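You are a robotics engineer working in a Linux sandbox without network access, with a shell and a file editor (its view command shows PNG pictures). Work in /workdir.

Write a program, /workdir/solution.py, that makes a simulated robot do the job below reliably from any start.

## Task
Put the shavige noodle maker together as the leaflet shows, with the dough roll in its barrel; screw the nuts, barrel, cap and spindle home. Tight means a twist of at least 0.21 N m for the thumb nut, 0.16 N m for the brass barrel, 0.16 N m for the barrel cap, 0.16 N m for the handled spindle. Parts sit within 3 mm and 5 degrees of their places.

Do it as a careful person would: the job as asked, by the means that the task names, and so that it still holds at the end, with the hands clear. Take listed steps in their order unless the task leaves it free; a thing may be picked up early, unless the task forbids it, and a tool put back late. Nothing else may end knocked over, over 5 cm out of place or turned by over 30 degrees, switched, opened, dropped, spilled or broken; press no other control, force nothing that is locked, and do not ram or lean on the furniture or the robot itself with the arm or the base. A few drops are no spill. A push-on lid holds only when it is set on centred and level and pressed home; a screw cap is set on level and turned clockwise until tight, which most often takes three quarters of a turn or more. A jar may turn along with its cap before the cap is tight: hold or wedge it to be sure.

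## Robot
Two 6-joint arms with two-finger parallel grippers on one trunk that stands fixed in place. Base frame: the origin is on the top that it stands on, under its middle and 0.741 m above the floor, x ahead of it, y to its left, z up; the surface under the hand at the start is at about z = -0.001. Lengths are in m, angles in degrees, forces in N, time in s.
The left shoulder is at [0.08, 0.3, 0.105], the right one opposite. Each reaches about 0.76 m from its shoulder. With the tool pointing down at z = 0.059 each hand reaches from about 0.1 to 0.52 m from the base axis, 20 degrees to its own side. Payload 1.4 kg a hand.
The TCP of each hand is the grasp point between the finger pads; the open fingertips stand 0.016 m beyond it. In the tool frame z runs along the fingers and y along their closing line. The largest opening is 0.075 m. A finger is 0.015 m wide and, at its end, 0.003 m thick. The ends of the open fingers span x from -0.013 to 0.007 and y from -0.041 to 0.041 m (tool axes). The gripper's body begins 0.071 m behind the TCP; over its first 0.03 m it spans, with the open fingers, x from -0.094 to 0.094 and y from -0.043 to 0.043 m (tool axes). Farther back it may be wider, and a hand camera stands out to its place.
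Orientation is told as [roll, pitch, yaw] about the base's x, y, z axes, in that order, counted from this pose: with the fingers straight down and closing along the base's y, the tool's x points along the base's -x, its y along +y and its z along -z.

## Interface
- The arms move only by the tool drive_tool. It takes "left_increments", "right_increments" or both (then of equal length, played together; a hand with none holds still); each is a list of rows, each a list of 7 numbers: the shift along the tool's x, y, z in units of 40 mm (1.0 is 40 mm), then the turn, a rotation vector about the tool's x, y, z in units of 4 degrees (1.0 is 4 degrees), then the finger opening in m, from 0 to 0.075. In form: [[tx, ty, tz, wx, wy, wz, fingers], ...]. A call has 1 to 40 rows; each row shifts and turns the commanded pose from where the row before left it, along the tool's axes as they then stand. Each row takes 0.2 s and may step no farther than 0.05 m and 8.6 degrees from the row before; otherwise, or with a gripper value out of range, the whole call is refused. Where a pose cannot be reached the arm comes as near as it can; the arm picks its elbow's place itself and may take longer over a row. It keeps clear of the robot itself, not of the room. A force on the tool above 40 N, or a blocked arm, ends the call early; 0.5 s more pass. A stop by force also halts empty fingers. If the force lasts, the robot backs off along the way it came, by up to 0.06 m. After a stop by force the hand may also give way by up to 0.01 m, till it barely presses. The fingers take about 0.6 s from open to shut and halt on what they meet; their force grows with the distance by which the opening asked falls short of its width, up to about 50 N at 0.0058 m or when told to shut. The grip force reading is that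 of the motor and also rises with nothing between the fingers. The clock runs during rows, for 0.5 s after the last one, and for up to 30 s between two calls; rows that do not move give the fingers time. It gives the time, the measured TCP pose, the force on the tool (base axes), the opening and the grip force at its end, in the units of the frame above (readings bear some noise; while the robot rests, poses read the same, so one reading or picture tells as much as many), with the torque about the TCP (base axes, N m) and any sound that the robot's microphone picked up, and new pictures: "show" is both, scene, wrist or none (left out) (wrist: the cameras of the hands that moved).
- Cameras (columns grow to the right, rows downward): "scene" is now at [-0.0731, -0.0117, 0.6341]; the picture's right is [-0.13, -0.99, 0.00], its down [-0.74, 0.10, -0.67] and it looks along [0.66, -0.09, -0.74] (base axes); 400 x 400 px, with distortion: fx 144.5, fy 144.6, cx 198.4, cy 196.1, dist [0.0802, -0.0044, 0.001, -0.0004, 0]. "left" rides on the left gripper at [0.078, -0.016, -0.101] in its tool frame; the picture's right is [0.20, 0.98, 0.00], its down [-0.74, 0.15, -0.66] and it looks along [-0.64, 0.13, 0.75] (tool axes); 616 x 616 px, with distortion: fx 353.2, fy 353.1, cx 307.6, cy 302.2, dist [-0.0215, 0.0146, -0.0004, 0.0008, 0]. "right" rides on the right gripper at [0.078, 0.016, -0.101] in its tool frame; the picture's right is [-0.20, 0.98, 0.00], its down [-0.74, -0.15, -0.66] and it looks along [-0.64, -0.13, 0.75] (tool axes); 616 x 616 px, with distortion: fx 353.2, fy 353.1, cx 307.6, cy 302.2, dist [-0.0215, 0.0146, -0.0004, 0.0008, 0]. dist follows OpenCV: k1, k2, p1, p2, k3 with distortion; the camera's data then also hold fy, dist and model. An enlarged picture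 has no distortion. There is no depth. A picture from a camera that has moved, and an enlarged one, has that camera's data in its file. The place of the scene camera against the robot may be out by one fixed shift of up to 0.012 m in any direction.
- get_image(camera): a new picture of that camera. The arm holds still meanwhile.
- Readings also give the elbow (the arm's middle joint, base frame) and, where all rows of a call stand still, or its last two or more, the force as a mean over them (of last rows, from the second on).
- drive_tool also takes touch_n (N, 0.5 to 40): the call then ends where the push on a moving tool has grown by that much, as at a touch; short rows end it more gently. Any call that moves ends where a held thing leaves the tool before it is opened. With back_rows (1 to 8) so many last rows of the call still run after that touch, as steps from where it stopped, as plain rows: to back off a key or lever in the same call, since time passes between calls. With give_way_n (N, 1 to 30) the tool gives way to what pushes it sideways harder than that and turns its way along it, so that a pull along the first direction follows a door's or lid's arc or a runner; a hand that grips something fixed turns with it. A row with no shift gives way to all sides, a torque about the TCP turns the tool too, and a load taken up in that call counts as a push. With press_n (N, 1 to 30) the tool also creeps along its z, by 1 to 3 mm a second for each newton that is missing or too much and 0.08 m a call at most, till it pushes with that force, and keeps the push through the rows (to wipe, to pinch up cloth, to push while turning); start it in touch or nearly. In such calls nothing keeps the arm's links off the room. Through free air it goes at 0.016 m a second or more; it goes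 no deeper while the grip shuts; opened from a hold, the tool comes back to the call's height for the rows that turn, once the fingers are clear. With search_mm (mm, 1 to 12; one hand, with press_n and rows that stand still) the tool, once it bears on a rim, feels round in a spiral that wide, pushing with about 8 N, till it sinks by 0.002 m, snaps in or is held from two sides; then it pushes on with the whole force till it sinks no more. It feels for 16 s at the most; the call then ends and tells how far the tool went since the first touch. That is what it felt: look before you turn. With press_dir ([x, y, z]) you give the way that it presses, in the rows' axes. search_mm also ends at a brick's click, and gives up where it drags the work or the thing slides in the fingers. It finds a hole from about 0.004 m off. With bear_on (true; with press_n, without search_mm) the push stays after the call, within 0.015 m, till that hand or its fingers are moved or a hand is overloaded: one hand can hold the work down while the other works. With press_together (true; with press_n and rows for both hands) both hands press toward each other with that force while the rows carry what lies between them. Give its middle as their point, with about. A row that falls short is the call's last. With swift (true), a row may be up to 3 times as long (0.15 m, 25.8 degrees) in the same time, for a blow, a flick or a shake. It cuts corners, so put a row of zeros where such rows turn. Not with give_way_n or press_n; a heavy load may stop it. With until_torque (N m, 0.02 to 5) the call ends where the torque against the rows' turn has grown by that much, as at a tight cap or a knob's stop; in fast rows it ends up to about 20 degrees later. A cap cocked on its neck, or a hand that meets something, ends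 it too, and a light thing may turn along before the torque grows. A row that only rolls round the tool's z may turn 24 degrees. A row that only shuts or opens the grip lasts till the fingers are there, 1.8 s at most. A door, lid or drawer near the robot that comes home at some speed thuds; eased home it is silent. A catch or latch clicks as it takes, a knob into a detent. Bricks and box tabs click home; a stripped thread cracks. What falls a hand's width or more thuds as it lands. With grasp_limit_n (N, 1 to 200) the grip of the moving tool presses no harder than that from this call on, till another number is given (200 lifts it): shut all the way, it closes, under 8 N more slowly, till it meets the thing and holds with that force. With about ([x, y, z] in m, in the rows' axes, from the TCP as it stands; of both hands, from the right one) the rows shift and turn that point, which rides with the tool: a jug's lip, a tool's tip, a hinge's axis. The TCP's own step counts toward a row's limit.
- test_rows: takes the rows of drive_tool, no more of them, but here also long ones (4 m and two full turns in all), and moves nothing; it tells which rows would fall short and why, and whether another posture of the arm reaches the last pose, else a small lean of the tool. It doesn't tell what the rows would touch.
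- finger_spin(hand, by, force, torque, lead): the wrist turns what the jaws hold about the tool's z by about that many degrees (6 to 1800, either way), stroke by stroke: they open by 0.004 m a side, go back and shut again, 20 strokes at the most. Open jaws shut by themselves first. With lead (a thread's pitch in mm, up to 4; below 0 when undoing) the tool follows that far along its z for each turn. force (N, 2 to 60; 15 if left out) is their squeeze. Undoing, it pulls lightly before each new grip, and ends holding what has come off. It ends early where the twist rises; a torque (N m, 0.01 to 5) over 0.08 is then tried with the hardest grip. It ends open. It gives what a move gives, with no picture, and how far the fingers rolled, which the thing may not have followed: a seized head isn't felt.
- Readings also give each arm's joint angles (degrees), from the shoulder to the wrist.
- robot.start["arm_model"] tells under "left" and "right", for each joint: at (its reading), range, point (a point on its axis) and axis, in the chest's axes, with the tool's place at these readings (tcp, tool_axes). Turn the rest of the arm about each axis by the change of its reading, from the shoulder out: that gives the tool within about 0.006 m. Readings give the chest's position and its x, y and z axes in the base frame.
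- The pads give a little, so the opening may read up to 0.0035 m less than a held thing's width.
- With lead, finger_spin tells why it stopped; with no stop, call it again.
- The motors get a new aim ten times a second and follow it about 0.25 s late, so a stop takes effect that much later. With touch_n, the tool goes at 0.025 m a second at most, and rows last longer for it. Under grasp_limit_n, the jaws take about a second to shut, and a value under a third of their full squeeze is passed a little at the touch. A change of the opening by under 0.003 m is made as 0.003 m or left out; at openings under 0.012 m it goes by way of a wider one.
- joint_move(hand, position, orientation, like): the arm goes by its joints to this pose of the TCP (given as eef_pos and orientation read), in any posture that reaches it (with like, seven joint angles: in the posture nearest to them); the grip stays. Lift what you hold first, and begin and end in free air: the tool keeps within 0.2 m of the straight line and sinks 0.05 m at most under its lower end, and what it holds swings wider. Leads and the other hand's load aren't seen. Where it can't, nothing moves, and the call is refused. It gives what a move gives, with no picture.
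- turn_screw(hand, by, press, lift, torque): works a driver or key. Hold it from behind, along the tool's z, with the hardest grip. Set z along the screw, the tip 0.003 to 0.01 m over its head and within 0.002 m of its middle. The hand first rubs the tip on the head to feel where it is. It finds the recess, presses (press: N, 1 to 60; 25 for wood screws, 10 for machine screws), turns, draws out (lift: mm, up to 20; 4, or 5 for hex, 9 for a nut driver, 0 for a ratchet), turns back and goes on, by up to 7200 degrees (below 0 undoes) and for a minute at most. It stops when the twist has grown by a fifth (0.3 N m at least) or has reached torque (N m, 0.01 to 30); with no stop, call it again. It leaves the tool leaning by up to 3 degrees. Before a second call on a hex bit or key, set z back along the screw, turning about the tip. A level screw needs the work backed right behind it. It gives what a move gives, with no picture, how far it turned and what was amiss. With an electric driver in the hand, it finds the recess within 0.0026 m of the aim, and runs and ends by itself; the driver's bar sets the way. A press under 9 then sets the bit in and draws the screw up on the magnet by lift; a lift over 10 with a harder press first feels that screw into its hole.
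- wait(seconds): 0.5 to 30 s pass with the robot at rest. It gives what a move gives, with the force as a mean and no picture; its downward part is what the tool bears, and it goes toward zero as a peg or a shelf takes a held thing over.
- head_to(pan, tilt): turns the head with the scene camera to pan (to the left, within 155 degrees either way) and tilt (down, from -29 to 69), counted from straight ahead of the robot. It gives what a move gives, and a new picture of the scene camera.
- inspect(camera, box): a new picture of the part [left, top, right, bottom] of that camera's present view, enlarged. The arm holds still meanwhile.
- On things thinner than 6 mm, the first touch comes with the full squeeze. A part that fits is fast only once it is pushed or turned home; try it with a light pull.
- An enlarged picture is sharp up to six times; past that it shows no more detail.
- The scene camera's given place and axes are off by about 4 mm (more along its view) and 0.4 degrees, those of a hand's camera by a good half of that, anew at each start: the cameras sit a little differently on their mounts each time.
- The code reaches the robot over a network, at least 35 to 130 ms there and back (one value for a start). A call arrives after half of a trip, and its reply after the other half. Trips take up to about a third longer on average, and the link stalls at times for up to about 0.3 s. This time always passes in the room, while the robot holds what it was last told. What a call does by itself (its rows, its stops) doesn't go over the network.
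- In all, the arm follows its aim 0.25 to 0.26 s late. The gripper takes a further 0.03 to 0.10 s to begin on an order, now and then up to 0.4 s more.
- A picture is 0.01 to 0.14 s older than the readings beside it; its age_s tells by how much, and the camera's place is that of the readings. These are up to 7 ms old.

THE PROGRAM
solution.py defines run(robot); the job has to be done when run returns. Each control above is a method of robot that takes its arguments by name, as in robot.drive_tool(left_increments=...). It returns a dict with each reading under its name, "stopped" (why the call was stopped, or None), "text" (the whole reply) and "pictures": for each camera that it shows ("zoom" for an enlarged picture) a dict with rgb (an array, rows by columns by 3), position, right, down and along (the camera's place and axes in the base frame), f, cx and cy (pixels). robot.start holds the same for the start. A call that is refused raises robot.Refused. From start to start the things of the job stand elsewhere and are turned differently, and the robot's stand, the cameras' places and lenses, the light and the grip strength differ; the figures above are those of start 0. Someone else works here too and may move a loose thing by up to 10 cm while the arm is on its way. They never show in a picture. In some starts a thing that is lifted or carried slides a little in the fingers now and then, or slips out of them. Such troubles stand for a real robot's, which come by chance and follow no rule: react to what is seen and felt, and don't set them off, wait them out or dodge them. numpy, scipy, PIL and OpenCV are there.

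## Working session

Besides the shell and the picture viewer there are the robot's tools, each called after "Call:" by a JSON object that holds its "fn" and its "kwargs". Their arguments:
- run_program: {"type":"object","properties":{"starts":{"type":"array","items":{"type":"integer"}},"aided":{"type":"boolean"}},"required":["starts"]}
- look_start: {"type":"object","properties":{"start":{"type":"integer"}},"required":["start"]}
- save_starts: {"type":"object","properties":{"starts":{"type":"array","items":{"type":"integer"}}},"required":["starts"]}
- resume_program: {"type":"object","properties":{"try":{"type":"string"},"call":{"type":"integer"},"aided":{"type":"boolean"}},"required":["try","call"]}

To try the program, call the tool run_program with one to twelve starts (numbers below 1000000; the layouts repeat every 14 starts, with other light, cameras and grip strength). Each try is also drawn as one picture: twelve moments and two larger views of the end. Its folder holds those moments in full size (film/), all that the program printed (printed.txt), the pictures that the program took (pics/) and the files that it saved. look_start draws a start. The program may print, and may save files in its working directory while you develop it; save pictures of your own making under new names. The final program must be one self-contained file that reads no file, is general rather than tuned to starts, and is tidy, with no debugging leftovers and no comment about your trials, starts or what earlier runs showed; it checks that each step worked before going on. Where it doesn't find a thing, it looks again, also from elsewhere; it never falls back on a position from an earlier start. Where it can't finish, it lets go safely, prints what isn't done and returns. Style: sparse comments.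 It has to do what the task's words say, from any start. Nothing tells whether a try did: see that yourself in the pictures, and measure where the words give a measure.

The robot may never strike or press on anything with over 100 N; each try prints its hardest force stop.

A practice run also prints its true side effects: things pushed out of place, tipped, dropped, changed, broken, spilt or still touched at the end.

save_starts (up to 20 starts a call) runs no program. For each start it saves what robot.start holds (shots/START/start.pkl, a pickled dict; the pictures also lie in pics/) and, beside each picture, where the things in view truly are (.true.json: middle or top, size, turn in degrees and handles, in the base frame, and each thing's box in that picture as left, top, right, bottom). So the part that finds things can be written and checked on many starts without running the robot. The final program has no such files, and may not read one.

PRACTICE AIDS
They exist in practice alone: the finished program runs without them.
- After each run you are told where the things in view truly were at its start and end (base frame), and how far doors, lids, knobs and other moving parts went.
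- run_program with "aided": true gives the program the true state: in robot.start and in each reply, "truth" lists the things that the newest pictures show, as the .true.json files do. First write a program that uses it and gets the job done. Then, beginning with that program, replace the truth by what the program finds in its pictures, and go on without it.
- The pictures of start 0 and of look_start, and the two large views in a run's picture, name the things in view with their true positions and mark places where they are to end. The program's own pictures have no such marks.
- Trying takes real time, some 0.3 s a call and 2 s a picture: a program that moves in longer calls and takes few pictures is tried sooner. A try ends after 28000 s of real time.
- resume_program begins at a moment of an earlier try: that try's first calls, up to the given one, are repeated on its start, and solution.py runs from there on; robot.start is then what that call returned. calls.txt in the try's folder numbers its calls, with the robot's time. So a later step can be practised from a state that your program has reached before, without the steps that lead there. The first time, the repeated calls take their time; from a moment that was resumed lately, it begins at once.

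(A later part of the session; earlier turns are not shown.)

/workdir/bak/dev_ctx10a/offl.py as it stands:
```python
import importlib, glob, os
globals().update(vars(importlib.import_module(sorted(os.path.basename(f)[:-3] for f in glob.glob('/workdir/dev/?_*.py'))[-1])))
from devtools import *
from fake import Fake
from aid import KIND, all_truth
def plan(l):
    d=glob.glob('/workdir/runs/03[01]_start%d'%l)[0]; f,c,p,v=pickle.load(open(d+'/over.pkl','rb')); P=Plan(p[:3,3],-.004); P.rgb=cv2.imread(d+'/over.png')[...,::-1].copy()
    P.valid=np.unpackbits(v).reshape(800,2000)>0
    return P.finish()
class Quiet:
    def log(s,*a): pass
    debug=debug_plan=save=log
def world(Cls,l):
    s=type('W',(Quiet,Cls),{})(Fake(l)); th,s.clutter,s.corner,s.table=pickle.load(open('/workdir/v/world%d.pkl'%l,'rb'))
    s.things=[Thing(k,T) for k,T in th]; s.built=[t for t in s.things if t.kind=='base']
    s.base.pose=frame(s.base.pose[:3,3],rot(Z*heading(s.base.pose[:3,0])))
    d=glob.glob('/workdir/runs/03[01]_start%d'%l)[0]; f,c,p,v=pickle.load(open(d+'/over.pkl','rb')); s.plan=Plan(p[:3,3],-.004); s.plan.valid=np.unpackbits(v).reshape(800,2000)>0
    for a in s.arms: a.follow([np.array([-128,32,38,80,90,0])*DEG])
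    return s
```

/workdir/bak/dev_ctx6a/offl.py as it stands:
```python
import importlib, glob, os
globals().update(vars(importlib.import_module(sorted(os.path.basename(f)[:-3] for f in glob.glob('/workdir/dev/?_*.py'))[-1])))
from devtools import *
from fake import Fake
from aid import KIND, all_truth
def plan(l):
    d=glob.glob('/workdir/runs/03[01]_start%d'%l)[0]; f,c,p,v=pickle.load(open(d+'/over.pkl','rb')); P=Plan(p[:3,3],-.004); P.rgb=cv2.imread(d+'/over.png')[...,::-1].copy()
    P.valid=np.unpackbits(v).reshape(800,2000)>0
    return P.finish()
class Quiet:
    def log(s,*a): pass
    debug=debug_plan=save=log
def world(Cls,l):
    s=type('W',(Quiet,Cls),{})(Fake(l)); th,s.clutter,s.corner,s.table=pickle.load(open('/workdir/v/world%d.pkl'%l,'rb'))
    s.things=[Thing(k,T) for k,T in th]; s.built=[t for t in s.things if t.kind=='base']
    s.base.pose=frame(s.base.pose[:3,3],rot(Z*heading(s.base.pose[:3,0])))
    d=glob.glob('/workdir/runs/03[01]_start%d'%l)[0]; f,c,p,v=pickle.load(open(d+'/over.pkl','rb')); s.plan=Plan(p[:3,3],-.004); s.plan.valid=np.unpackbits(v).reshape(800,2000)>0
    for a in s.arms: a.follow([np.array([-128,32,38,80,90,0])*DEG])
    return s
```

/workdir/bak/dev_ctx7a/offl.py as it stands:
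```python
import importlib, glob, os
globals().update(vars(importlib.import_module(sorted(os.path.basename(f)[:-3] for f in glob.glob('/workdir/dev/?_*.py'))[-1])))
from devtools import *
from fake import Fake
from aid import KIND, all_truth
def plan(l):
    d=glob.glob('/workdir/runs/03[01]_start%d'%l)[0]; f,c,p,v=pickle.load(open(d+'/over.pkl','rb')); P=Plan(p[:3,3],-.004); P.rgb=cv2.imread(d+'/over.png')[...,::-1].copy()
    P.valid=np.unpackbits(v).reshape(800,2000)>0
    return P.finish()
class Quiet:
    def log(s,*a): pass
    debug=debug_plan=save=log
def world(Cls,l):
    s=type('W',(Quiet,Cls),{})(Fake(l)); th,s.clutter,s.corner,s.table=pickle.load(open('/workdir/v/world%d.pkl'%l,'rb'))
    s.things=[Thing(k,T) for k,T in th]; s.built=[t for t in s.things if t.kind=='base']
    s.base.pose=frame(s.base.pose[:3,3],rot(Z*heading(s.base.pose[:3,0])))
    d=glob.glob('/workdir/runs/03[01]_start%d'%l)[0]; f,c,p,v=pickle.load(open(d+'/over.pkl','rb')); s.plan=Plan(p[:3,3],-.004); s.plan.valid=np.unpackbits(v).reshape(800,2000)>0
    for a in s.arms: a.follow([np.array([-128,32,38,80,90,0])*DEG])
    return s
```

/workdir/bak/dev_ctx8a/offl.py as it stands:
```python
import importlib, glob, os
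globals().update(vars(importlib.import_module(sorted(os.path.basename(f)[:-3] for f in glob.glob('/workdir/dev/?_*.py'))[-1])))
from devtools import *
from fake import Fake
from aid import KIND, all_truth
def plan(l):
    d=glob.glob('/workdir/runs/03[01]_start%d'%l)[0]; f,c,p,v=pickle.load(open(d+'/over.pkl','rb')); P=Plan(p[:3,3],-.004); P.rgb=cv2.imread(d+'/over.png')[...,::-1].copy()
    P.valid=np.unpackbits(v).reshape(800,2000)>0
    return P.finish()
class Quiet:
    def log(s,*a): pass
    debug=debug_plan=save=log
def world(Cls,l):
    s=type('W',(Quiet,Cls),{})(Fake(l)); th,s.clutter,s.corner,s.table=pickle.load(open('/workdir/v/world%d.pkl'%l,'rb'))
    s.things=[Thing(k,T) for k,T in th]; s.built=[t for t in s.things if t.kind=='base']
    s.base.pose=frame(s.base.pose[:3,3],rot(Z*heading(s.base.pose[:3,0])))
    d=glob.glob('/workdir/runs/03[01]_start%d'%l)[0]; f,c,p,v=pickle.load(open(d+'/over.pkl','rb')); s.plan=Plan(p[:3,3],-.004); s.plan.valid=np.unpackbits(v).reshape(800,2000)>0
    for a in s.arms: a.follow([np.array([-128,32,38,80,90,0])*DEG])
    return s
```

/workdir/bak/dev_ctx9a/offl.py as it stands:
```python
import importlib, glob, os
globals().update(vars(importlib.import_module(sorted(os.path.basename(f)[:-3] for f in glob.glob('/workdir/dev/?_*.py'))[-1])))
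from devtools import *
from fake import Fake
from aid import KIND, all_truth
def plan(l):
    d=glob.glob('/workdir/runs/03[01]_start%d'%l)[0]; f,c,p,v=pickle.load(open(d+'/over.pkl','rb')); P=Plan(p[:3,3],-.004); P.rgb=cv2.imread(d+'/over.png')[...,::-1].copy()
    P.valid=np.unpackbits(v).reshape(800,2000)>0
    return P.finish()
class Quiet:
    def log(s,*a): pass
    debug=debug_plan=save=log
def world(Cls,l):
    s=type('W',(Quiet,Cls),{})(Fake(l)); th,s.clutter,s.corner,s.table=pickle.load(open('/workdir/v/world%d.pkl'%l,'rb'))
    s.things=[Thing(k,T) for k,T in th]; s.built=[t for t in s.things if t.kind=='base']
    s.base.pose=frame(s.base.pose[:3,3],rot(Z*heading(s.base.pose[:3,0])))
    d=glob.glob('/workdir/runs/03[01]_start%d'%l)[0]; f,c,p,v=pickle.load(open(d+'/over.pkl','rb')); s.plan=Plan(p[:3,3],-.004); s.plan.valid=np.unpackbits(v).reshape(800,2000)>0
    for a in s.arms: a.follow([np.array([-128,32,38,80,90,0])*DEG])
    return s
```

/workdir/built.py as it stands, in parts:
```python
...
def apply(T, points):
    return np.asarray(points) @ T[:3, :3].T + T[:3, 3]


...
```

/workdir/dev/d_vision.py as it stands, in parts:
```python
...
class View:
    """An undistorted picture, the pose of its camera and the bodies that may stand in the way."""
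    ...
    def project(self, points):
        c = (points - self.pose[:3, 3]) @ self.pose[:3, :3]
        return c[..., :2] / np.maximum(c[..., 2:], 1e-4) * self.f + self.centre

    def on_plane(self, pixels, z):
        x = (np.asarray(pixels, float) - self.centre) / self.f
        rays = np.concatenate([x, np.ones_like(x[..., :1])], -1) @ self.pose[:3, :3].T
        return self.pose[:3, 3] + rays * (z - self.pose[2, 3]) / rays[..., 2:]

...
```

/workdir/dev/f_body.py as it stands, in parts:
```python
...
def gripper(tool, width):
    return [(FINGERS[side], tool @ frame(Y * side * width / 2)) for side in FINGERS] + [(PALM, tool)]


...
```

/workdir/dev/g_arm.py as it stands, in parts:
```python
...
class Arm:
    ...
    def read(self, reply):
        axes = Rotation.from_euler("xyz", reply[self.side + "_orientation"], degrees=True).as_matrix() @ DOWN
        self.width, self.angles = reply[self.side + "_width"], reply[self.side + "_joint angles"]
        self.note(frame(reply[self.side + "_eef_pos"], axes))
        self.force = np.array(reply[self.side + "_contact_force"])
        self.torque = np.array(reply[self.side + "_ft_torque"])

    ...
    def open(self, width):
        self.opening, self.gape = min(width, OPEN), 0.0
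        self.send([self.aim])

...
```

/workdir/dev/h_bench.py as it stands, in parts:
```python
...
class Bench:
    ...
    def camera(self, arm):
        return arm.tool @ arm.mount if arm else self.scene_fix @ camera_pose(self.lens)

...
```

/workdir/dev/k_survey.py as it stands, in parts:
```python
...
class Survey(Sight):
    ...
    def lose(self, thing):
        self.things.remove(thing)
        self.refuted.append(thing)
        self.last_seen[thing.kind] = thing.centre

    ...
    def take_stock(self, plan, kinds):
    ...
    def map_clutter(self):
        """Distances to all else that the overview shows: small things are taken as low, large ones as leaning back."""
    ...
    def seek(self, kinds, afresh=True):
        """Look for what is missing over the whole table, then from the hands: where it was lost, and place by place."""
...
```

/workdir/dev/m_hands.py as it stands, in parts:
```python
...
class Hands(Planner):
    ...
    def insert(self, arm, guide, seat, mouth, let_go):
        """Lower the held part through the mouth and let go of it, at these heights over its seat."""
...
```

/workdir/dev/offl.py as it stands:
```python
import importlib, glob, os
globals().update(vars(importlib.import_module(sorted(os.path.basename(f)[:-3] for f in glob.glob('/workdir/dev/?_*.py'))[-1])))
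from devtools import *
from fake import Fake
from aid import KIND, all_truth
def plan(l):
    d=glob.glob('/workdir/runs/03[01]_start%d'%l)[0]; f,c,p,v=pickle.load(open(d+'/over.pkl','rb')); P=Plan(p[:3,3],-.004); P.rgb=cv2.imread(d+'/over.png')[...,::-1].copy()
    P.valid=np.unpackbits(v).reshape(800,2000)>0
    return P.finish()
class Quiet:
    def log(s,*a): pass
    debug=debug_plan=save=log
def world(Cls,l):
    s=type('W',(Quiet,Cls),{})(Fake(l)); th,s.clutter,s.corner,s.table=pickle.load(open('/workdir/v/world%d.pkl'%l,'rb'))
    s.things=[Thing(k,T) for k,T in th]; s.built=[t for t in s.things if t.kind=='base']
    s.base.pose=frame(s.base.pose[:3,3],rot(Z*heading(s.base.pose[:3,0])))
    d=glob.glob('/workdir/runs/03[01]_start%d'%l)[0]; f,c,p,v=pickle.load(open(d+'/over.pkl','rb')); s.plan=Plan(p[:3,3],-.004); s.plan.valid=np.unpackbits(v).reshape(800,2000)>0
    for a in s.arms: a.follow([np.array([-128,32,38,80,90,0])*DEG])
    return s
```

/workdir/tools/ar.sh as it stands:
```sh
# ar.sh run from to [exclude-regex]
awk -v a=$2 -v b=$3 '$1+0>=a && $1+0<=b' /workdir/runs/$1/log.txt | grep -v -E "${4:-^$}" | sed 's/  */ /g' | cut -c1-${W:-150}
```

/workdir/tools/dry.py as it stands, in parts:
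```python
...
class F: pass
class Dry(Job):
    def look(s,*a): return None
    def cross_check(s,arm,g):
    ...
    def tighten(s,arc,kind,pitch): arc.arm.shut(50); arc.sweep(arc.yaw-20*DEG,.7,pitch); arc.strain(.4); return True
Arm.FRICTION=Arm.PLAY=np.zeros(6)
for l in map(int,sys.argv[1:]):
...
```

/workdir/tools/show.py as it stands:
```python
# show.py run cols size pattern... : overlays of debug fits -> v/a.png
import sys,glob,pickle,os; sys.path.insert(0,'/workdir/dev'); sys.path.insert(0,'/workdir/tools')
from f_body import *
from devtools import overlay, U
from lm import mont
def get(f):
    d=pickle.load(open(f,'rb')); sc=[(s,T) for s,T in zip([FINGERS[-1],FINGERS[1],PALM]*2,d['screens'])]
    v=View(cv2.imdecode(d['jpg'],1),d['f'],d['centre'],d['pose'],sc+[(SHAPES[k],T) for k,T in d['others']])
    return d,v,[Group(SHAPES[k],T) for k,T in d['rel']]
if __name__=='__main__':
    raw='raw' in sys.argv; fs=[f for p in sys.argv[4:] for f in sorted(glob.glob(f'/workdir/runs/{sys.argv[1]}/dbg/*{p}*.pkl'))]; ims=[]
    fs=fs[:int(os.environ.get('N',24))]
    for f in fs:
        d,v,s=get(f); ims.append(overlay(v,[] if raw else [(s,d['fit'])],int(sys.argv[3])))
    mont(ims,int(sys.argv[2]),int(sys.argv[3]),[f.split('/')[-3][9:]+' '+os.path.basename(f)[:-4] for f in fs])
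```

```bash
cd /workdir && python - <<'E'
s=open('tools/dry.py').read()
s=s.replace("Arm.FRICTION=Arm.PLAY=np.zeros(6)","Arm.FRICTION=Arm.PLAY=Arm.SOFTNESS=np.zeros(6)\nimport m_hands; m_hands.trace_thread=lambda p,*a:p")
s=s.replace("def look(s,*a): return None","def look(s,arm,*a): f=F(); f.pose=s.camera(arm); return f")
open('tools/dry.py','w').write(s)
E
export OMP_NUM_THREADS=1; (python tools/dry.py 9 & python tools/dry.py 0; wait); grep -n "def take_stock" -A3 dev/k_survey.py | head -3; ls tools
```

```text
0 barr R l-45 | spin* R l120 | spin L l67 | [ 40. -11.  99.  32. -62.] wit az90 el14 d0.28 cpu 56s sim 882s calls 485
9 barr R l75 | spin* R l135 | spin L l67 | [ 30. -11.  89.  29. -55.] wit az103 el-3 d0.24 cpu 57s sim 881s calls 481
104:    def take_stock(self, plan, kinds):
105-        for kind in self.missing(kinds):
106-            found, lost = [], [t.centre for t in self.refuted if t.kind == kind]
ac.sh
ar.sh
build.py
drops.py
dry.py
ed.py
enters.py
errfit.py
errfit2.py
guard.py
guard2.py
ident.py
ident2.py
last.sh
lm.py
mont.py
par.sh
plans.py
sagfit.py
show.py
sol_dev.py
stripe.py
tumble.py
worlds.py
```

```bash
cd /workdir && cat > /tmp/sm.py <<'E'
import sys; sys.path.insert(0,'/workdir/dev')
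from offl import *
Arm.FRICTION=Arm.PLAY=Arm.SOFTNESS=np.zeros(6)
P=plan(11)
class S(Job):
    def look(s,arm,points):
        pose=s.camera(arm); c=apply(inv(pose),points); x=c[:,:2]/c[:,2:]; lo,hi=np.clip(x.min(0),-1.4,1.4),np.clip(x.max(0),-1.4,1.4); f=600/max((hi-lo).max(),.25); centre=300-f*(lo+hi)/2
        v=View(np.zeros((600,600,3),np.uint8),f,centre,pose); px=P.project(v.on_plane(np.mgrid[:600,:600].T,P.table))
        return View(cv2.remap(P.rgb,np.float32(px),None,1),f,centre,pose,gripper(arm.tool,arm.width) if arm else [])
s=world(S,11); s.log=print; s.plan=plan(11); s.things=list(s.plates); s.built=[]; s.lens=dict(s.lens,position=P.pose[:3,3])
s.take_stock(s.plan,LOOKS); s.map_clutter(); s.seek(BANDS,afresh=False)
s.lose([t for t in s.things if t.kind=='nut'][0]); t=time.time()
try: s.seek(['nut'])
except Trouble as x: print(x)
print(time.time()-t,s.robot.t)
E
OMP_NUM_THREADS=1 python /tmp/sm.py | grep -v arrived | tail -40
```

```text
found base 0.8330510310954385 [ 328.06 -237.55   44.09] [ 0. -0.  1.]
found saucer 0.7133637687454238 [ 451.4  -398.27    0.43] [-0.  0.  1.]
found collar 0.820812654432791 [362.05  -7.37   5.32] [-0. -0.  1.]
found barrel 0.7751902103484178 [ 368.13 -404.51   24.08] [ 0.82 -0.57 -0.04]
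found cap 0.8356162269583305 [ 379.13 -522.63   16.6 ] [-0.01  0.01  1.  ]
found holder 0.9119208320921042 [ 479.34 -512.69   15.03] [ 0.01 -0.01  1.  ]
found spindle 0.6015336844681545 [ 580.75 -527.64    7.53] [0.52 0.85 0.02]
found leg 0.9040682108503333 [ 448.06 -307.29   26.06] [0. 0. 1.]
found leg 0.8767534030003299 [283.83 101.35  26.47] [ 0.   -0.01  1.  ]
found leg 0.87019609719092 [132.73 -20.82  25.72] [ 0.   -0.01  1.  ]
found cup 0.7805058353948281 [ 175.42 -487.81   10.7 ] [-0.01  0.02  1.  ]
found dough 0.9795621108273859 [ 458.87 -168.78   14.  ] [-0.01  0.    1.  ]
found sieve 0.8124590313189085 [ 231.02 -573.07    3.1 ] [-0.    0.01  1.  ]
found nut 0.9306511614789534 [213.7  -87.97   4.57] [-0.  0.  1.]
found nut 0.9297678521088111 [ 153.32 -150.73    4.61] [-0.  0.  1.]
found nut 0.9186808908784516 [174.86  75.79   4.35] [-0. -0.  1.]Traceback (most recent call last):
  File "/tmp/sm.py", line 11, in <module>
    s.take_stock(s.plan,LOOKS); s.map_clutter(); s.seek(BANDS,afresh=False)
                                                 ~~~~~~^^^^^^^^^^^^^^^^^^^^
  File "/workdir/dev/k_survey.py", line 173, in seek
    raise Trouble("no %s is to be found" % self.missing(kinds)[0])
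a_geom.Trouble: no piston is to be found
```

```bash
cd /workdir && sed -i 's/; s.seek(BANDS,afresh=False)//' /tmp/sm.py && OMP_NUM_THREADS=1 python /tmp/sm.py | grep -v arrived | tail -n +17 | tail -20;  grep -n "found piston" runs/042_start25/log.txt
```

```text
identify nut 0.17005648925242342 [ 258.4  -243.22   -1.98] 175.9898847254495 [-1.  0. -0. -3. -3. -2. -5.  0.]
found nut 1.03948288541373 [ 434.18 -252.36    9.88] [-0.39 -0.92 -0.07]
identify nut 2.184498524179287 [ 422.49 -253.62   15.01] 93.21160682503267 [-4. -5. -5. -5.  2.  2. -6. -5.]
found nut 1.0323998532335195 [ 447.18 -257.76   10.16] [-0.39 -0.92 -0.07]
identify nut 0.020638408944127606 [ 458.3  -277.79   -0.38] 98.36433406264173 [-4. -4. -4. -4. -1.  0. -5. -5.]
found nut 0.6887633902347097 [ 358.19 -341.27    9.66] [ 0.53  0.85 -0.01]
identify nut 0.6073444638311438 [ 356.12 -378.73   -4.29] 36.69775597748635 [-5. -5. -2.  1. -2. -2. -5. -5.]
found nut 0.9365681829175809 [226.54 -96.16   2.51] [-0.01  0.02  1.  ]
identify nut 4.798449573202165 [212.97 -92.49  -1.58] 0.34086666817251215 [ 4.  5.  1. -5. -5.  0.  1.  0.]
found nut 0.895826868509511 [ 248.55 -233.56    9.86] [ 1.   -0.02 -0.02]
identify nut -1.4074407637187276 [ 248.23 -228.98   26.77] 39.843222848709146 [-6. -5. -1. -4. -4. -6. -5. -6.]
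found nut 0.8145141111267994 [ 261.89 -203.67   11.27] [-0.88  0.48  0.01]
identify nut -3.107695263486873 [ 248.95 -216.19   27.68] 99.51585938279194 [-6. -6. -5. -3. -3. -5. -6. -5.]
found nut 1.1314249959505165 [  19.8  -370.23    9.1 ] [ 0.92  0.37 -0.09]
identify nut 0.7409878631380328 [  35.26 -379.3     8.19] 86.70139007823447 [0. 0. 1. 0.]
found nut 1.08172532183849 [ 287.7  -318.96    8.07] [0.31 0.69 0.66]
identify nut 0.5962351850862564 [ 301.71 -304.98   -1.41] 175.30165484438143 [-4. -5. -4. -1. -1. -3.  1. -5.]
found nut 1.0809781649742551 [ 292.37 -321.11    8.29] [0.31 0.67 0.67]
identify nut 0.8191944829970239 [ 314.05 -312.53   -1.94] 72.94485692763158 [-4. -1. -4.  1. -2. -1.  1. -5.]
109.09421038627625 179.79999999999998
88:84 201s found piston 0.85 [ 141.14 -403.36    7.56] [-0.02 -0.    1.  ]
```

```bash
cd /workdir && cp tools/sol_dev.py solution.py && cp -r dev bak/dev_ctx10b
```

```text
(no output)
```

Call:
{"fn": "run_program", "kwargs": {"starts": [28,30,33,39,34,25]}}

```text
start 28: the program ran to its end; ended at 1453 s after 885 calls; force stops 0; side effects: none; picture: runs/045_start28/film.png
truly, at the start (base frame, m): steel catch cup middle [0.34, -0.192, 0.006], turned 87.0 degrees; teak leg middle [0.177, 0.008, 0.021], turned 170.0 degrees; teak leg middle [0.254, 0.278, 0.021], turned -34.0 degrees; teak leg middle [0.476, 0.079, 0.021], turned -93.0 degrees; three-armed collar middle [0.462, 0.184, 0.001], turned 80.0 degrees; noodle sieve middle [0.323, -0.452, -0.003], turned -163.0 degrees; steamed dough roll middle [0.482, -0.155, 0.011], turned 80.0 degrees; teak piston middle [0.398, -0.321, 0.004], turned 92.0 degrees; thumb nut middle [0.19, 0.081, -0.001], turned 49.0 degrees; thumb nut middle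 [0.323, 0.135, -0.001], turned 34.0 degrees; thumb nut middle [0.204, -0.104, -0.001], turned -110.0 degrees; brass barrel middle [0.5, -0.427, 0.018], turned -151.0 degrees; barrel cap middle [0.149, -0.191, 0.012], turned -68.0 degrees; handled spindle middle [0.192, -0.314, 0.001], turned -76.0 degrees; masoor dal cup middle [0.345, 0.345, 0.011], turned 87.0 degrees; window cup lid middle [0.425, 0.341, 0.001], turned 87.0 degrees
truly, at the end (base frame, m): steel catch cup middle [0.328, -0.049, 0.018], turned 63.0 degrees; teak leg middle [0.292, -0.105, 0.033], turned 142.0 degrees; teak leg middle [0.3, 0.009, 0.033], turned -108.0 degrees; teak leg middle [0.395, -0.053, 0.033], turned -110.0 degrees; three-armed collar middle [0.321, -0.034, 0.073], turned 26.0 degrees; thumb nut middle [0.292, -0.105, 0.079], turned -5.0 degrees; thumb nut middle [0.299, 0.01, 0.079], turned 0.0 degrees; brass barrel middle [0.329, -0.049, 0.109], turned 156.0 degrees; barrel cap middle [0.329, -0.049, 0.155], turned 1.0 degrees; handled spindle middle [0.329, -0.049, 0.193], turned 8.0 degrees; tiffin tin middle [0.015, -0.672, 0.015], turned 87.0 degrees; tiffin tin middle [0.023, -0.522, 0.015], turned 87.0 degrees
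The noodle maker is put together.
real 2392 cpu 162 414228
508 920s TROUBLE the dough is not where it was
621 1040s TROUBLE the piston does not sit right

start 30: the program ran to its end; ended at 1302 s after 794 calls; force stops 0; side effects: none; picture: runs/045_start30/film.png
truly, at the start (base frame, m): steel catch cup middle [0.297, -0.411, 0.008], turned -12.0 degrees; teak leg middle [0.455, -0.182, 0.023], turned 80.0 degrees; teak leg middle [0.162, -0.125, 0.023], turned 62.0 degrees; teak leg middle [0.224, -0.122, 0.023], turned 27.0 degrees; three-armed collar middle [0.432, -0.017, 0.003], turned 174.0 degrees; noodle sieve middle [0.065, -0.455, -0.001], turned 86.0 degrees; steamed dough roll middle [0.21, -0.551, 0.011], turned -131.0 degrees; teak piston middle [0.205, -0.461, 0.006], turned -39.0 degrees; thumb nut middle [0.223, 0.063, 0.001], turned 135.0 degrees; thumb nut middle [0.178, -0.204, 0.001], turned -64.0 degrees; thumb nut middle [0.116, -0.193, 0.001], turned -155.0 degrees; brass barrel middle [0.329, -0.124, 0.021], turned -176.0 degrees; barrel cap middle [0.343, -0.671, 0.014], turned -145.0 degrees; handled spindle middle [0.505, -0.64, 0.003], turned 174.0 degrees; chilli powder cup middle [0.431, 0.285, 0.013], turned 84.0 degrees; cardamom cup middle [0.351, 0.293, 0.013], turned 84.0 degrees
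truly, at the end (base frame, m): steel catch cup middle [0.298, -0.26, 0.02], turned 12.0 degrees; teak leg middle [0.26, -0.313, 0.035], turned 49.0 degrees; teak leg middle [0.272, -0.2, 0.035], turned 45.0 degrees; three-armed collar middle [0.289, -0.273, 0.075], turned 144.0 degrees; thumb nut middle [0.272, -0.199, 0.081], turned 83.0 degrees; thumb nut middle [0.259, -0.313, 0.081], turned -172.0 degrees; brass barrel middle [0.299, -0.259, 0.111], turned -125.0 degrees; barrel cap middle [0.299, -0.259, 0.157], turned -83.0 degrees; handled spindle middle [0.299, -0.259, 0.196], turned -7.0 degrees; tiffin tin middle [-0.031, -0.716, 0.017], turned 84.0 degrees; tiffin tin middle [-0.046, -0.865, 0.017], turned 84.0 degrees; tiffin tin middle [0.12, -0.732, 0.017], turned 84.0 degrees
The noodle maker is put together.
real 2164 cpu 171 426292
341 597s TROUBLE the nut is not where it was
700 1178s TROUBLE a pose is out of reach

start 33: the program ran to its end; ended at 1368 s after 789 calls; force stops 0; side effects: none; picture: runs/045_start33/film.png
truly, at the start (base frame, m): steel catch cup middle [0.25, -0.513, 0.01], turned -161.0 degrees; teak leg middle [0.426, -0.238, 0.025], turned -178.0 degrees; teak leg middle [0.388, -0.007, 0.025], turned -121.0 degrees; teak leg middle [0.101, -0.096, 0.025], turned 180.0 degrees; three-armed collar middle [0.375, -0.142, 0.005], turned 177.0 degrees; noodle sieve middle [0.165, -0.242, 0.001], turned -179.0 degrees; steamed dough roll middle [0.42, -0.699, 0.013], turned -137.0 degrees; teak piston middle [0.144, -0.652, 0.008], turned -137.0 degrees; thumb nut middle [0.514, -0.095, 0.003], turned 51.0 degrees; thumb nut middle [0.207, -0.071, 0.003], turned -141.0 degrees; thumb nut middle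 [0.173, -0.385, 0.003], turned 74.0 degrees; brass barrel middle [0.331, -0.619, 0.023], turned -23.0 degrees; barrel cap middle [0.066, -0.524, 0.016], turned -158.0 degrees; handled spindle middle [0.554, -0.653, 0.005], turned -67.0 degrees; chilli powder cup middle [0.388, 0.212, 0.015], turned 88.0 degrees; round spice tin middle [0.317, 0.369, 0.028], turned -92.0 degrees
truly, at the end (base frame, m): steel catch cup middle [0.299, -0.341, 0.022], turned -113.0 degrees; teak leg middle [0.364, -0.343, 0.037], turned 162.0 degrees; teak leg middle [0.263, -0.397, 0.037], turned 177.0 degrees; teak leg middle [0.267, -0.282, 0.037], turned 125.0 degrees; three-armed collar middle [0.289, -0.354, 0.077], turned 148.0 degrees; thumb nut middle [0.263, -0.397, 0.083], turned 135.0 degrees; thumb nut middle [0.266, -0.283, 0.083], turned 132.0 degrees; brass barrel middle [0.298, -0.34, 0.113], turned -180.0 degrees; barrel cap middle [0.298, -0.34, 0.159], turned -70.0 degrees; handled spindle middle [0.298, -0.34, 0.197], turned 47.0 degrees
The noodle maker is put together.
real 2239 cpu 183 443828
615 1077s TROUBLE the fingers do not get around the spindle

start 39: the program ran to its end; ended at 1243 s after 786 calls; force stops 0; side effects: none; picture: runs/045_start39/film.png
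truly, at the start (base frame, m): steel catch cup middle [0.176, -0.49, 0.006], turned 120.0 degrees; teak leg middle [0.286, 0.098, 0.021], turned -2.0 degrees; teak leg middle [0.134, -0.023, 0.021], turned -104.0 degrees; teak leg middle [0.449, -0.311, 0.021], turned -131.0 degrees; three-armed collar middle [0.361, -0.027, 0.001], turned 173.0 degrees; noodle sieve middle [0.232, -0.577, -0.003], turned 56.0 degrees; steamed dough roll middle [0.461, -0.172, 0.009], turned 125.0 degrees; thumb nut middle [0.155, -0.153, -0.001], turned 40.0 degrees; thumb nut middle [0.177, 0.073, -0.001], turned 39.0 degrees; thumb nut middle [0.215, -0.091, -0.001], turned -159.0 degrees; brass barrel middle [0.367, -0.407, 0.018], turned -36.0 degrees; barrel cap middle [0.38, -0.526, 0.011], turned 56.0 degrees; handled spindle middle [0.589, -0.537, 0.001], turned 148.0 degrees; chilli powder cup middle [0.411, 0.313, 0.011], turned 89.0 degrees; cardamom cup middle [0.331, 0.314, 0.011], turned 89.0 degrees; window cup lid middle [0.41, 0.233, 0.001], turned 89.0 degrees
truly, at the end (base frame, m): steel catch cup middle [0.33, -0.242, 0.018], turned -179.0 degrees; teak leg middle [0.294, -0.298, 0.033], turned -72.0 degrees; teak leg middle [0.298, -0.184, 0.033], turned -97.0 degrees; three-armed collar middle [0.32, -0.256, 0.073], turned 148.0 degrees; thumb nut middle [0.298, -0.183, 0.079], turned 22.0 degrees; thumb nut middle [0.395, -0.244, 0.079], turned -41.0 degrees; thumb nut middle [0.294, -0.298, 0.079], turned 129.0 degrees; brass barrel middle [0.329, -0.242, 0.108], turned -138.0 degrees; barrel cap middle [0.329, -0.242, 0.154], turned 94.0 degrees; handled spindle middle [0.329, -0.242, 0.193], turned 168.0 degrees; tiffin tin middle [0.044, -0.726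, 0.014], turned 89.0 degrees
The noodle maker is put together.
real 2194 cpu 134 470060
519 880s TROUBLE stopped in row 23 (right hand): the held thing left the tool; the commanded pose is now the m

start 34: the program ran to its end; ended at 1329 s after 771 calls; force stops 0; side effects: none; picture: runs/045_start34/film.png
truly, at the start (base frame, m): steel catch cup middle [0.195, -0.223, 0.008], turned -37.0 degrees; teak leg middle [0.253, 0.198, 0.023], turned 39.0 degrees; teak leg middle [0.207, 0.166, 0.023], turned -175.0 degrees; teak leg middle [0.149, 0.069, 0.023], turned -129.0 degrees; three-armed collar middle [0.373, 0.209, 0.003], turned -74.0 degrees; noodle sieve middle [0.134, -0.064, -0.001], turned 77.0 degrees; steamed dough roll middle [0.376, -0.408, 0.011], turned 177.0 degrees; teak piston middle [0.198, -0.319, 0.006], turned -166.0 degrees; thumb nut middle [0.092, 0.182, 0.001], turned 137.0 degrees; thumb nut middle [0.451, 0.062, 0.001], turned -53.0 degrees; thumb nut middle [0.141, 0.12, 0.001], turned 67.0 degrees; brass barrel middle [0.309, -0.208, 0.021], turned 12.0 degrees; barrel cap middle [0.369, -0.335, 0.014], turned 101.0 degrees; handled spindle middle [0.458, -0.271, 0.002], turned -93.0 degrees; window cup lid middle [0.377, 0.356, 0.003], turned 91.0 degrees; spindle holder middle [0.471, -0.312, 0.011], turned 91.0 degrees
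truly, at the end (base frame, m): steel catch cup middle [0.31, -0.04, 0.02], turned -38.0 degrees; teak leg middle [0.276, 0.017, 0.035], turned 11.0 degrees; teak leg middle [0.279, -0.098, 0.035], turned -170.0 degrees; three-armed collar middle [0.327, -0.041, 0.075], turned -89.0 degrees; thumb nut middle [0.376, -0.039, 0.081], turned -119.0 degrees; thumb nut middle [0.276, 0.016, 0.081], turned -87.0 degrees; thumb nut middle [0.278, -0.098, 0.081], turned 11.0 degrees; brass barrel middle [0.31, -0.041, 0.111], turned -149.0 degrees; barrel cap middle [0.31, -0.041, 0.157], turned 153.0 degrees; handled spindle middle [0.31, -0.041, 0.195], turned 88.0 degrees; tiffin tin middle [0.043, -0.684, 0.017], turned 91.0 degrees; tiffin tin middle [0.04, -0.534, 0.017], turned 91.0 degrees
The noodle maker is put together.
real 2143 cpu 143 402228

start 25: the program ran to its end; ended at 1558 s after 891 calls; force stops 0; side effects: none; picture: runs/045_start25/film.png
truly, at the start (base frame, m): steel catch cup middle [0.176, -0.49, 0.01], turned 120.0 degrees; teak leg middle [0.286, 0.098, 0.025], turned -2.0 degrees; teak leg middle [0.134, -0.023, 0.025], turned -104.0 degrees; teak leg middle [0.449, -0.311, 0.025], turned -131.0 degrees; three-armed collar middle [0.361, -0.027, 0.005], turned 173.0 degrees; noodle sieve middle [0.232, -0.577, 0.001], turned 56.0 degrees; steamed dough roll middle [0.461, -0.172, 0.013], turned 125.0 degrees; thumb nut middle [0.155, -0.153, 0.003], turned 40.0 degrees; thumb nut middle [0.177, 0.073, 0.003], turned 39.0 degrees; thumb nut middle [0.215, -0.091, 0.003], turned -159.0 degrees; brass barrel middle [0.367, -0.407, 0.023], turned -36.0 degrees; barrel cap middle [0.38, -0.526, 0.016], turned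 56.0 degrees; handled spindle middle [0.589, -0.537, 0.005], turned 148.0 degrees; chilli powder cup middle [0.411, 0.313, 0.015], turned 89.0 degrees; cardamom cup middle [0.331, 0.314, 0.015], turned 89.0 degrees; window cup lid middle [0.41, 0.233, 0.005], turned 89.0 degrees
truly, at the end (base frame, m): steel catch cup middle [0.329, -0.241, 0.022], turned 180.0 degrees; teak leg middle [0.298, -0.183, 0.037], turned -171.0 degrees; teak leg middle [0.295, -0.297, 0.037], turned -133.0 degrees; three-armed collar middle [0.321, -0.255, 0.077], turned 149.0 degrees; thumb nut middle [0.297, -0.183, 0.083], turned 22.0 degrees; thumb nut middle [0.295, -0.297, 0.083], turned -52.0 degrees; thumb nut middle [0.395, -0.242, 0.083], turned 99.0 degrees; brass barrel middle [0.329, -0.241, 0.113], turned -142.0 degrees; barrel cap middle [0.329, -0.241, 0.159], turned 104.0 degrees; handled spindle middle [0.329, -0.241, 0.197], turned 78.0 degrees; tiffin tin middle [0.044, -0.726, 0.019], turned 89.0 degrees
The noodle maker is put together.
real 2441 cpu 204 460824
119 249s TROUBLE injected drop
262 438s TROUBLE injected drop
521 999s TROUBLE injected drop
674 1225s TROUBLE the piston does not sit right
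```

```bash
cd /workdir && sh tools/ar.sh 045_start28 585 700 'arrived|target|miss|held' | cut -c1-130 | head -60; echo; sh tools/ar.sh 045_start25 640 750 'arrived|target|miss|held' | cut -c1-130 | head -50; grep -h "off seat \(dough\|piston\)" runs/04[25]_*/log.txt
```

```text
585 1000s align [ 1.9 1.66 0.29 0.15 -0.93 -0. ]
587 1002s align [-1.46 -1.45 1.84 -4.04 4.93 0.01]
589 1003s align [ 3.72 1.3 -0.51 4.01 -5.01 -0.01]
591 1004s align [ 0.4 0.17 0.39 0.8 -0.49 -0. ]
593 1005s enter [ 0.35 -0.19 5.93 1.75 -1.56 -0. ] [-6.3 -5.1 -5.2]
594 1006s lowered [ 0.49 -0.33 0.66 0.11 0.08 0. ] [3.3 2.9 2.1]
597 1013s gauge dough score 0.87 seen 0.31 [ 1.66 2.1 -3.37 5. -1.59 0. ]
597 1013s off seat dough [ 2.66 0.23 -3.37] 5.25
597 1013s SAVE 11
597 1013s STEP 11 piston
597 1013s move piston goal 1 lean 22.5 14.0 cost 0.67 0.35 2.36 0.0
599 1018s check piston score 0.80 seen 1.00 [-1.94 -1.84 -0.51 0.56 0.23 0. ]
601 1020s check piston score 0.81 seen 0.95 [-0.67 0.21 -0.34 0.04 0.12 -0. ]
602 1022s shut 13.0
607 1028s align [ 2.41 -1.97 -2.57 0.2 0.01 -0. ]
609 1029s align [ 0.2 -0.4 -0.33 1.16 0.54 -0. ]
611 1030s enter [-0.37 -0.5 1.24 -0.43 1.77 -0. ] [-4.2 -4.6 -1.4]
613 1031s enter [-0.28 -0.18 2.12 -1.2 2.43 0. ] [ 2.8 -0.5 4.7]
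615 1032s enter [ 0.01 0.17 2.53 -1.72 2.97 0. ] [-0.6 -1.3 2.8]
616 1033s lowered [ 1.79 1.15 0.32 -0.04 0.2 -0. ] [-1. -1.3 1.5]
619 1035s gauge piston score 0.75 seen 0.56 [-1.13 -0.09 1.12 5.05 -2.6 0. ]
619 1035s off seat piston [-0.85 0.76 1.11] 5.68
621 1040s gauge piston score 0.79 seen 0.63 [-1.44 1.14 1.81 5.19 -2.26 0. ]
621 1040s off seat piston [-0.17 1.83 1.81] 5.66
621 1040s TROUBLE the piston does not sit right
621 1040s move piston goal 1 lean 37.5 14.0 cost 5.61 0.28 3.13 0.0
623 1044s check piston score 0.88 seen 0.43 [-0.73 0.03 -0.89 -0.05 -0.39 -0. ]
625 1047s check piston score 0.71 seen 0.35 [ 0.42 -0.68 -0.94 0.02 -0.01 0. ]
627 1050s shut 12.7
632 1054s align [-0.12 -1.4 -3.32 -0.04 -0.11 -0. ]
634 1055s align [ 0.06 -0.16 -0.74 0.75 -0.17 0. ]
636 1056s enter [ 0.04 0.13 1.68 1.25 1.03 -0.01] [-3. -4.1 -1.7]
638 1057s enter [ 0.08 0.13 1.64 1.37 0.97 -0.01] [-2.7 -4.8 0.3]
640 1058s enter [-0. 0.12 1.68 1.37 1. -0.01] [-3.1 -4.4 0.9]
643 1059s align [ 1.05 -1.59 -4.02 0.4 -0.03 0. ]
645 1060s align [-1.07 -0.4 -1.98 -0.1 0.11 -0. ]
647 1062s align [ 1.17 1.2 2.52 0.13 -0.15 -0. ]
649 1062s align [ 1.21 -1.45 -0.46 -0.11 -0.1 -0. ]
651 1064s align [ 0.49 -0.7 -0.77 0.22 0.2 0. ]
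653 1064s enter [ 0.01 -0.71 1.09 0.78 0.78 -0.01] [-1.5 -2.2 2.5]
655 1065s enter [-0.08 -0.25 1.11 1.61 0.7 -0. ] [-4.8 -6.2 -2.3]
657 1066s enter [-0.38 -0.02 0.9 2.32 0.9 -0.01] [-4.2 -4.6 0.7]
663 1076s side barrel score 0.67 seen 0.88 [-1.26 -0.28 0.99 0.31 -0.05 0. ]
663 1076s cross piston score 0.82 seen 0.85 [ 1.32 0.2 -1. 0.01 -0.06 0. ]
663 1076s grip [-1.01 -0.09 1.13 0.03 -3.09 -0.03]
665 1076s side barrel score 0.68 seen 0.88 [-1.24 -0.28 0.99 0.28 -0.05 0. ]
665 1076s cross piston score 0.83 seen 0.85 [ 1.31 0.2 -0.99 0.01 -0.05 0. ]
665 1076s grip [-1. -0.09 1.09 0.06 -3.09 -0.04]
665 1076s align [-0.64 -0.54 -2.29 0.54 -0.27 0. ]
668 1078s side barrel score 0.68 seen 0.88 [-1.12 -0.11 1.31 0.35 -0.09 0. ]
668 1078s cross piston score 0.82 seen 0.85 [ 1.35 0.2 -1.02 0.01 -0.05 0. ]
668 1078s grip [-1.02 -0.08 1.14 0.01 -3.08 -0.01]
668 1078s align [-0.4 -0.6 -1.98 0.42 -0.38 0. ]
671 1080s side barrel score 0.68 seen 0.88 [-0.06 -3.93 0.31 -0.01 -0.36 0. ]
671 1080s cross piston score 0.74 seen 0.84 [ 1.49 0.22 0.24 -0.03 0.22 0. ]
671 1080s grip [-1.84 -0.13 0.16 0.01 -2.8 -0.02]
671 1080s align [-0.08 -0.03 -2.11 0.68 -0.53 -0. ]
674 1081s side barrel score 0.64 seen 0.88 [-0.85 0.42 1.33 0.39 -0.36 -0. ]
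674 1081s cross piston score 0.85 seen 0.42 [ 1.47 0.2 -1.23 -0.01 0.1 0. ]
674 1081s grip [-0.71 -0.1 0.97 0.09 -1.98 -0.07]

640 1181s enter [ 1.88 0.46 7.01 0.56 -2.76 -0. ] [1.9 0.4 3.2]
641 1182s lowered [-0.11 0.05 0.44 -0.06 0.07 0. ] [3. 0.3 2.1]
644 1190s gauge dough score 0.92 seen 0.34 [ 3.21 0.76 -4.19 2.3 -4.96 0. ]
644 1190s off seat dough [ 3.3 0.25 -4.19] 5.47
644 1190s SAVE 11
644 1190s STEP 11 piston
644 1190s move piston goal 1 lean 22.5 14.0 cost 3.26 0.35 2.23 0.0
646 1196s check piston score 0.92 seen 1.00 [ 0.69 -0.17 1.13 -0.19 1.1 -0. ]
649 1200s check piston score 0.86 seen 0.94 [ 0.33 -0.62 0.12 -0.05 -0.19 -0. ]
651 1203s shut 13.0
656 1211s align [-0.4 0.17 -3.38 0.05 -0.09 -0. ]
658 1212s align [ 0.98 0.41 -0.47 0.06 -0.55 -0. ]
660 1213s align [ 0.36 0.16 2.29 0.14 -1.18 -0. ]
662 1214s align [-1.3 -0.18 -0.28 0.07 -0.64 -0. ]
664 1215s align [ 0.66 0.23 -1.03 -0.01 -0.45 -0. ]
666 1216s enter [ 0. -0.06 1.38 -0.2 0.2 0. ] [-3.9 -0.7 0.1]
668 1217s enter [ 0.08 -0.03 2.69 -0.72 4.44 0.01] [-0.9 0.3 5.4]
669 1218s lowered [ 1.2 -0.32 0.96 -0.07 0.37 0. ] [-2.1 0.3 1. ]
672 1221s gauge piston score 0.77 seen 0.57 [-1.24 -0.19 1.06 0.65 -3.99 0. ]
672 1221s off seat piston [-1.25 0. 1.06] 4.04
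674 1225s gauge piston score 0.77 seen 0.59 [-1.2 -0.78 1.8 0.68 -3.95 -0.01]
674 1225s off seat piston [-1.31 -0.59 1.8 ] 4.0
674 1225s TROUBLE the piston does not sit right
674 1225s move piston goal 1 lean 22.5 14.0 cost 6.48 0.35 2.61 0.0
676 1229s check piston score 0.86 seen 0.55 [-0.14 1.17 -1.37 0.37 0.06 0. ]
678 1232s check piston score 0.87 seen 0.42 [ 0.01 -0.19 -0.8 -0.11 -0.1 0. ]
680 1235s shut 13.0
685 1239s align [-1.14 0.82 -2.68 0.21 -0.17 -0. ]
687 1240s align [ 0.42 0.8 0.74 0.36 -0.38 -0. ]
689 1241s align [-0.33 0.63 0.69 0.42 0.01 -0. ]
691 1242s enter [-0.33 -0.03 1.33 -0.71 0.35 0. ] [ 2.1 -0.7 6.1]
693 1243s enter [ 0.25 -0.41 2.8 -3.76 3.34 0.01] [-0.1 0.2 4. ]
694 1244s lowered [ 1.22 1.29 -0.12 -0.16 0.46 -0. ] [-0.4 -1.4 3.7]
697 1247s gauge piston score 0.81 seen 0.57 [-1.09 -1.12 1.03 0.34 -1.79 0. ]
697 1247s off seat piston [-1.55 -0.19 1.03] 1.82
697 1247s SAVE 12
697 1247s STEP 12 cap
697 1247s move cap goal 1 lean 22.5 58.6 cost 1.0 0.09 0.68 0.0
699 1251s check cap score 0.82 seen 1.00 [-1.42 0.24 1.11 0.66 0.62 -0. ]
701 1253s check cap score 0.81 seen 1.00 [ 0.54 0.74 0.27 0.22 -0.04 -0. ]
702 1256s shut 58.3
707 1262s align [ 0.37 0.99 -3.2 0.14 0.12 -0. ]
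709 1263s align [ 0.1 0.05 -1.42 -0.1 -0.8 0. ]
711 1264s enter [ 1. -0.06 2.39 0.05 0.58 0. ] [-1.9 0.2 0.1]
712 1265s lowered [ 1.4 -0.56 -0.53 -0.08 0.22 0. ] [-5.2 1.4 -4.6]
715 1267s gauge cap score 0.78 seen 1.00 [-0.49 -0.01 1.05 -0. 0.24 -0. ]
715 1267s off seat cap [-0.48 0.06 10.06] 0.24
715 1267s height 9.0
715 1267s wind cap right 20.0 -58.19 81.81
721 1277s stroke 939.8 58.9 [-1.18 -0.14 14.3 ] [-4.6 -3.1 0.4] [ 0.3 -0.17 0.09]
586 1117s off seat dough [ 0.63  1.84 -1.6 ] 3.76
605 1139s off seat piston [-0.55 -0.24  1.11] 0.61
585 1054s off seat dough [ 3.54 -0.43 -3.36] 6.49
605 1077s off seat piston [-1.54  0.79  0.72] 2.53
570 1067s off seat dough [-0.45 -0.27 -1.95] 0.16
597 1098s off seat piston [-0.41  0.82  1.15] 0.25
659 1154s off seat dough [-2.63 -1.13 -2.08] 9.5
696 1194s off seat piston [-0.68 -0.28  1.02] 1.85
654 1130s off seat dough [ 2.28  0.59 -3.48] 4.91
698 1191s off seat piston [-1.1   0.05  0.91] 4.52
700 1196s off seat piston [0.03 1.21 1.85] 4.27
720 1232s off seat piston [-1.09 -0.33  0.88] 2.13
644 1190s off seat dough [ 3.3   0.25 -4.19] 5.47
672 1221s off seat piston [-1.25  0.    1.06] 4.04
674 1225s off seat piston [-1.31 -0.59  1.8 ] 4.0
697 1247s off seat piston [-1.55 -0.19  1.03] 1.82
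597 1013s off seat dough [ 2.66  0.23 -3.37] 5.25
619 1035s off seat piston [-0.85  0.76  1.11] 5.68
621 1040s off seat piston [-0.17  1.83  1.81] 5.66
680 1093s off seat piston [-1.5  -0.08  0.65] 3.12
533 940s off seat dough [ 2.88 -0.45 -3.59] 5.14
560 966s off seat piston [-1.23  0.42  1.5 ] 3.54
516 917s off seat dough [ 3.16  1.09 -3.25] 7.29
537 940s off seat piston [-1.19 -0.21  1.06] 2.7
547 995s off seat dough [-2.7   0.31 -1.39] 8.55
572 1024s off seat piston [-0.58  0.4   0.97] 1.98
557 922s off seat dough [ 2.59 -0.54 -3.27] 5.23
578 943s off seat piston [-1.39 -0.5   1.06] 2.61
```

```bash
cd /workdir && grep "SAVE 1[012]" runs/045_start34/log.txt runs/045_start28/log.txt; sh tools/ar.sh 045_start34 520 548 'arrived|target|miss' | cut -c1-130; cat dev/aid.py; N=8 python tools/show.py 045_start34 4 480 053[0-9]_held_dough 054[0-9]_held_dough gauge_dough gauge_piston
```

```text
runs/045_start34/log.txt:522 967s SAVE 10
runs/045_start34/log.txt:547 995s SAVE 11
runs/045_start34/log.txt:572 1024s SAVE 12
runs/045_start28/log.txt:505 914s SAVE 10
runs/045_start28/log.txt:597 1013s SAVE 11
runs/045_start28/log.txt:680 1093s SAVE 12
522 967s gauge barrel score 0.80 seen 0.87 [-0.05 0.3 -0.55 0.07 -0.01 0. ]
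522 967s height -0.52
522 967s SAVE 10
522 967s STEP 10 dough
522 967s move dough goal 1 lean 22.5 38.0 cost 0.68 0.21 3.62 0.0
525 974s check dough score 0.92 seen 1.00 [ 0.14 -3.11 -1.42 0.33 0.41 -0. ]
527 976s check dough score 0.79 seen 1.00 [-0.95 1.07 0.06 0.12 -0.06 0. ]
530 980s shut 34.3
533 985s held dough score 0.54 seen 0.87 [ 0.37 -0.9 -0.42 -0.41 0.34 0.01]
535 986s held dough score 0.53 seen 0.88 [ 0.04 0.11 -0. 0.21 -0.05 0. ]
535 986s align [-0.77 -0.21 -2.81 -0.06 0.01 0. ]
537 987s held dough score 0.53 seen 0.89 [ 0.02 -0.19 0.03 -0.84 -0.49 0.01]
537 987s align [ 0.35 0.85 0.61 1.15 0.03 -0. ]
539 988s held dough score 0.56 seen 0.87 [-0.03 0.18 -0.03 0.8 0.47 -0. ]
539 988s align [ 0.56 0.13 0.54 0.16 -0.57 -0. ]
541 990s held dough score 0.55 seen 0.88 [ 0. -0.01 0.03 -0.02 -0.01 0. ]
541 990s enter [ 0.24 0.97 3.56 0.93 -1.35 -0. ] [-2.9 -1.6 -1.3]
542 991s lowered [ 1.23 1.28 1.31 0.1 -0.25 -0. ] [5. 4.6 3.1]
547 995s gauge dough score 0.90 seen 0.33 [-2.24 -1.54 -1.39 -4.39 7.33 0. ]
547 995s off seat dough [-2.7 0.31 -1.39] 8.55
547 995s SAVE 11
547 995s STEP 11 piston
547 995s move piston goal 1 lean 22.5 14.0 cost 1.5 0.35 2.34 0.0
from i_sight import *
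KIND={'press base':'base','steel catch cup':'cup','teak leg':'leg','three-armed collar':'collar','thumb nut':'nut','noodle sieve':'sieve','brass barrel':'barrel','steamed dough roll':'dough','teak piston':'piston','barrel cap':'cap','handled spindle':'spindle','spindle holder':'holder'}
def all_truth(layout):
    import json,glob
    out={}
    for f in glob.glob('/workdir/shots/%d/pics/*.true.json'%layout):
        for t in json.load(open(f))['things']: out[(t['name'],tuple(t['centre']))]=t
    return list(out.values())
```

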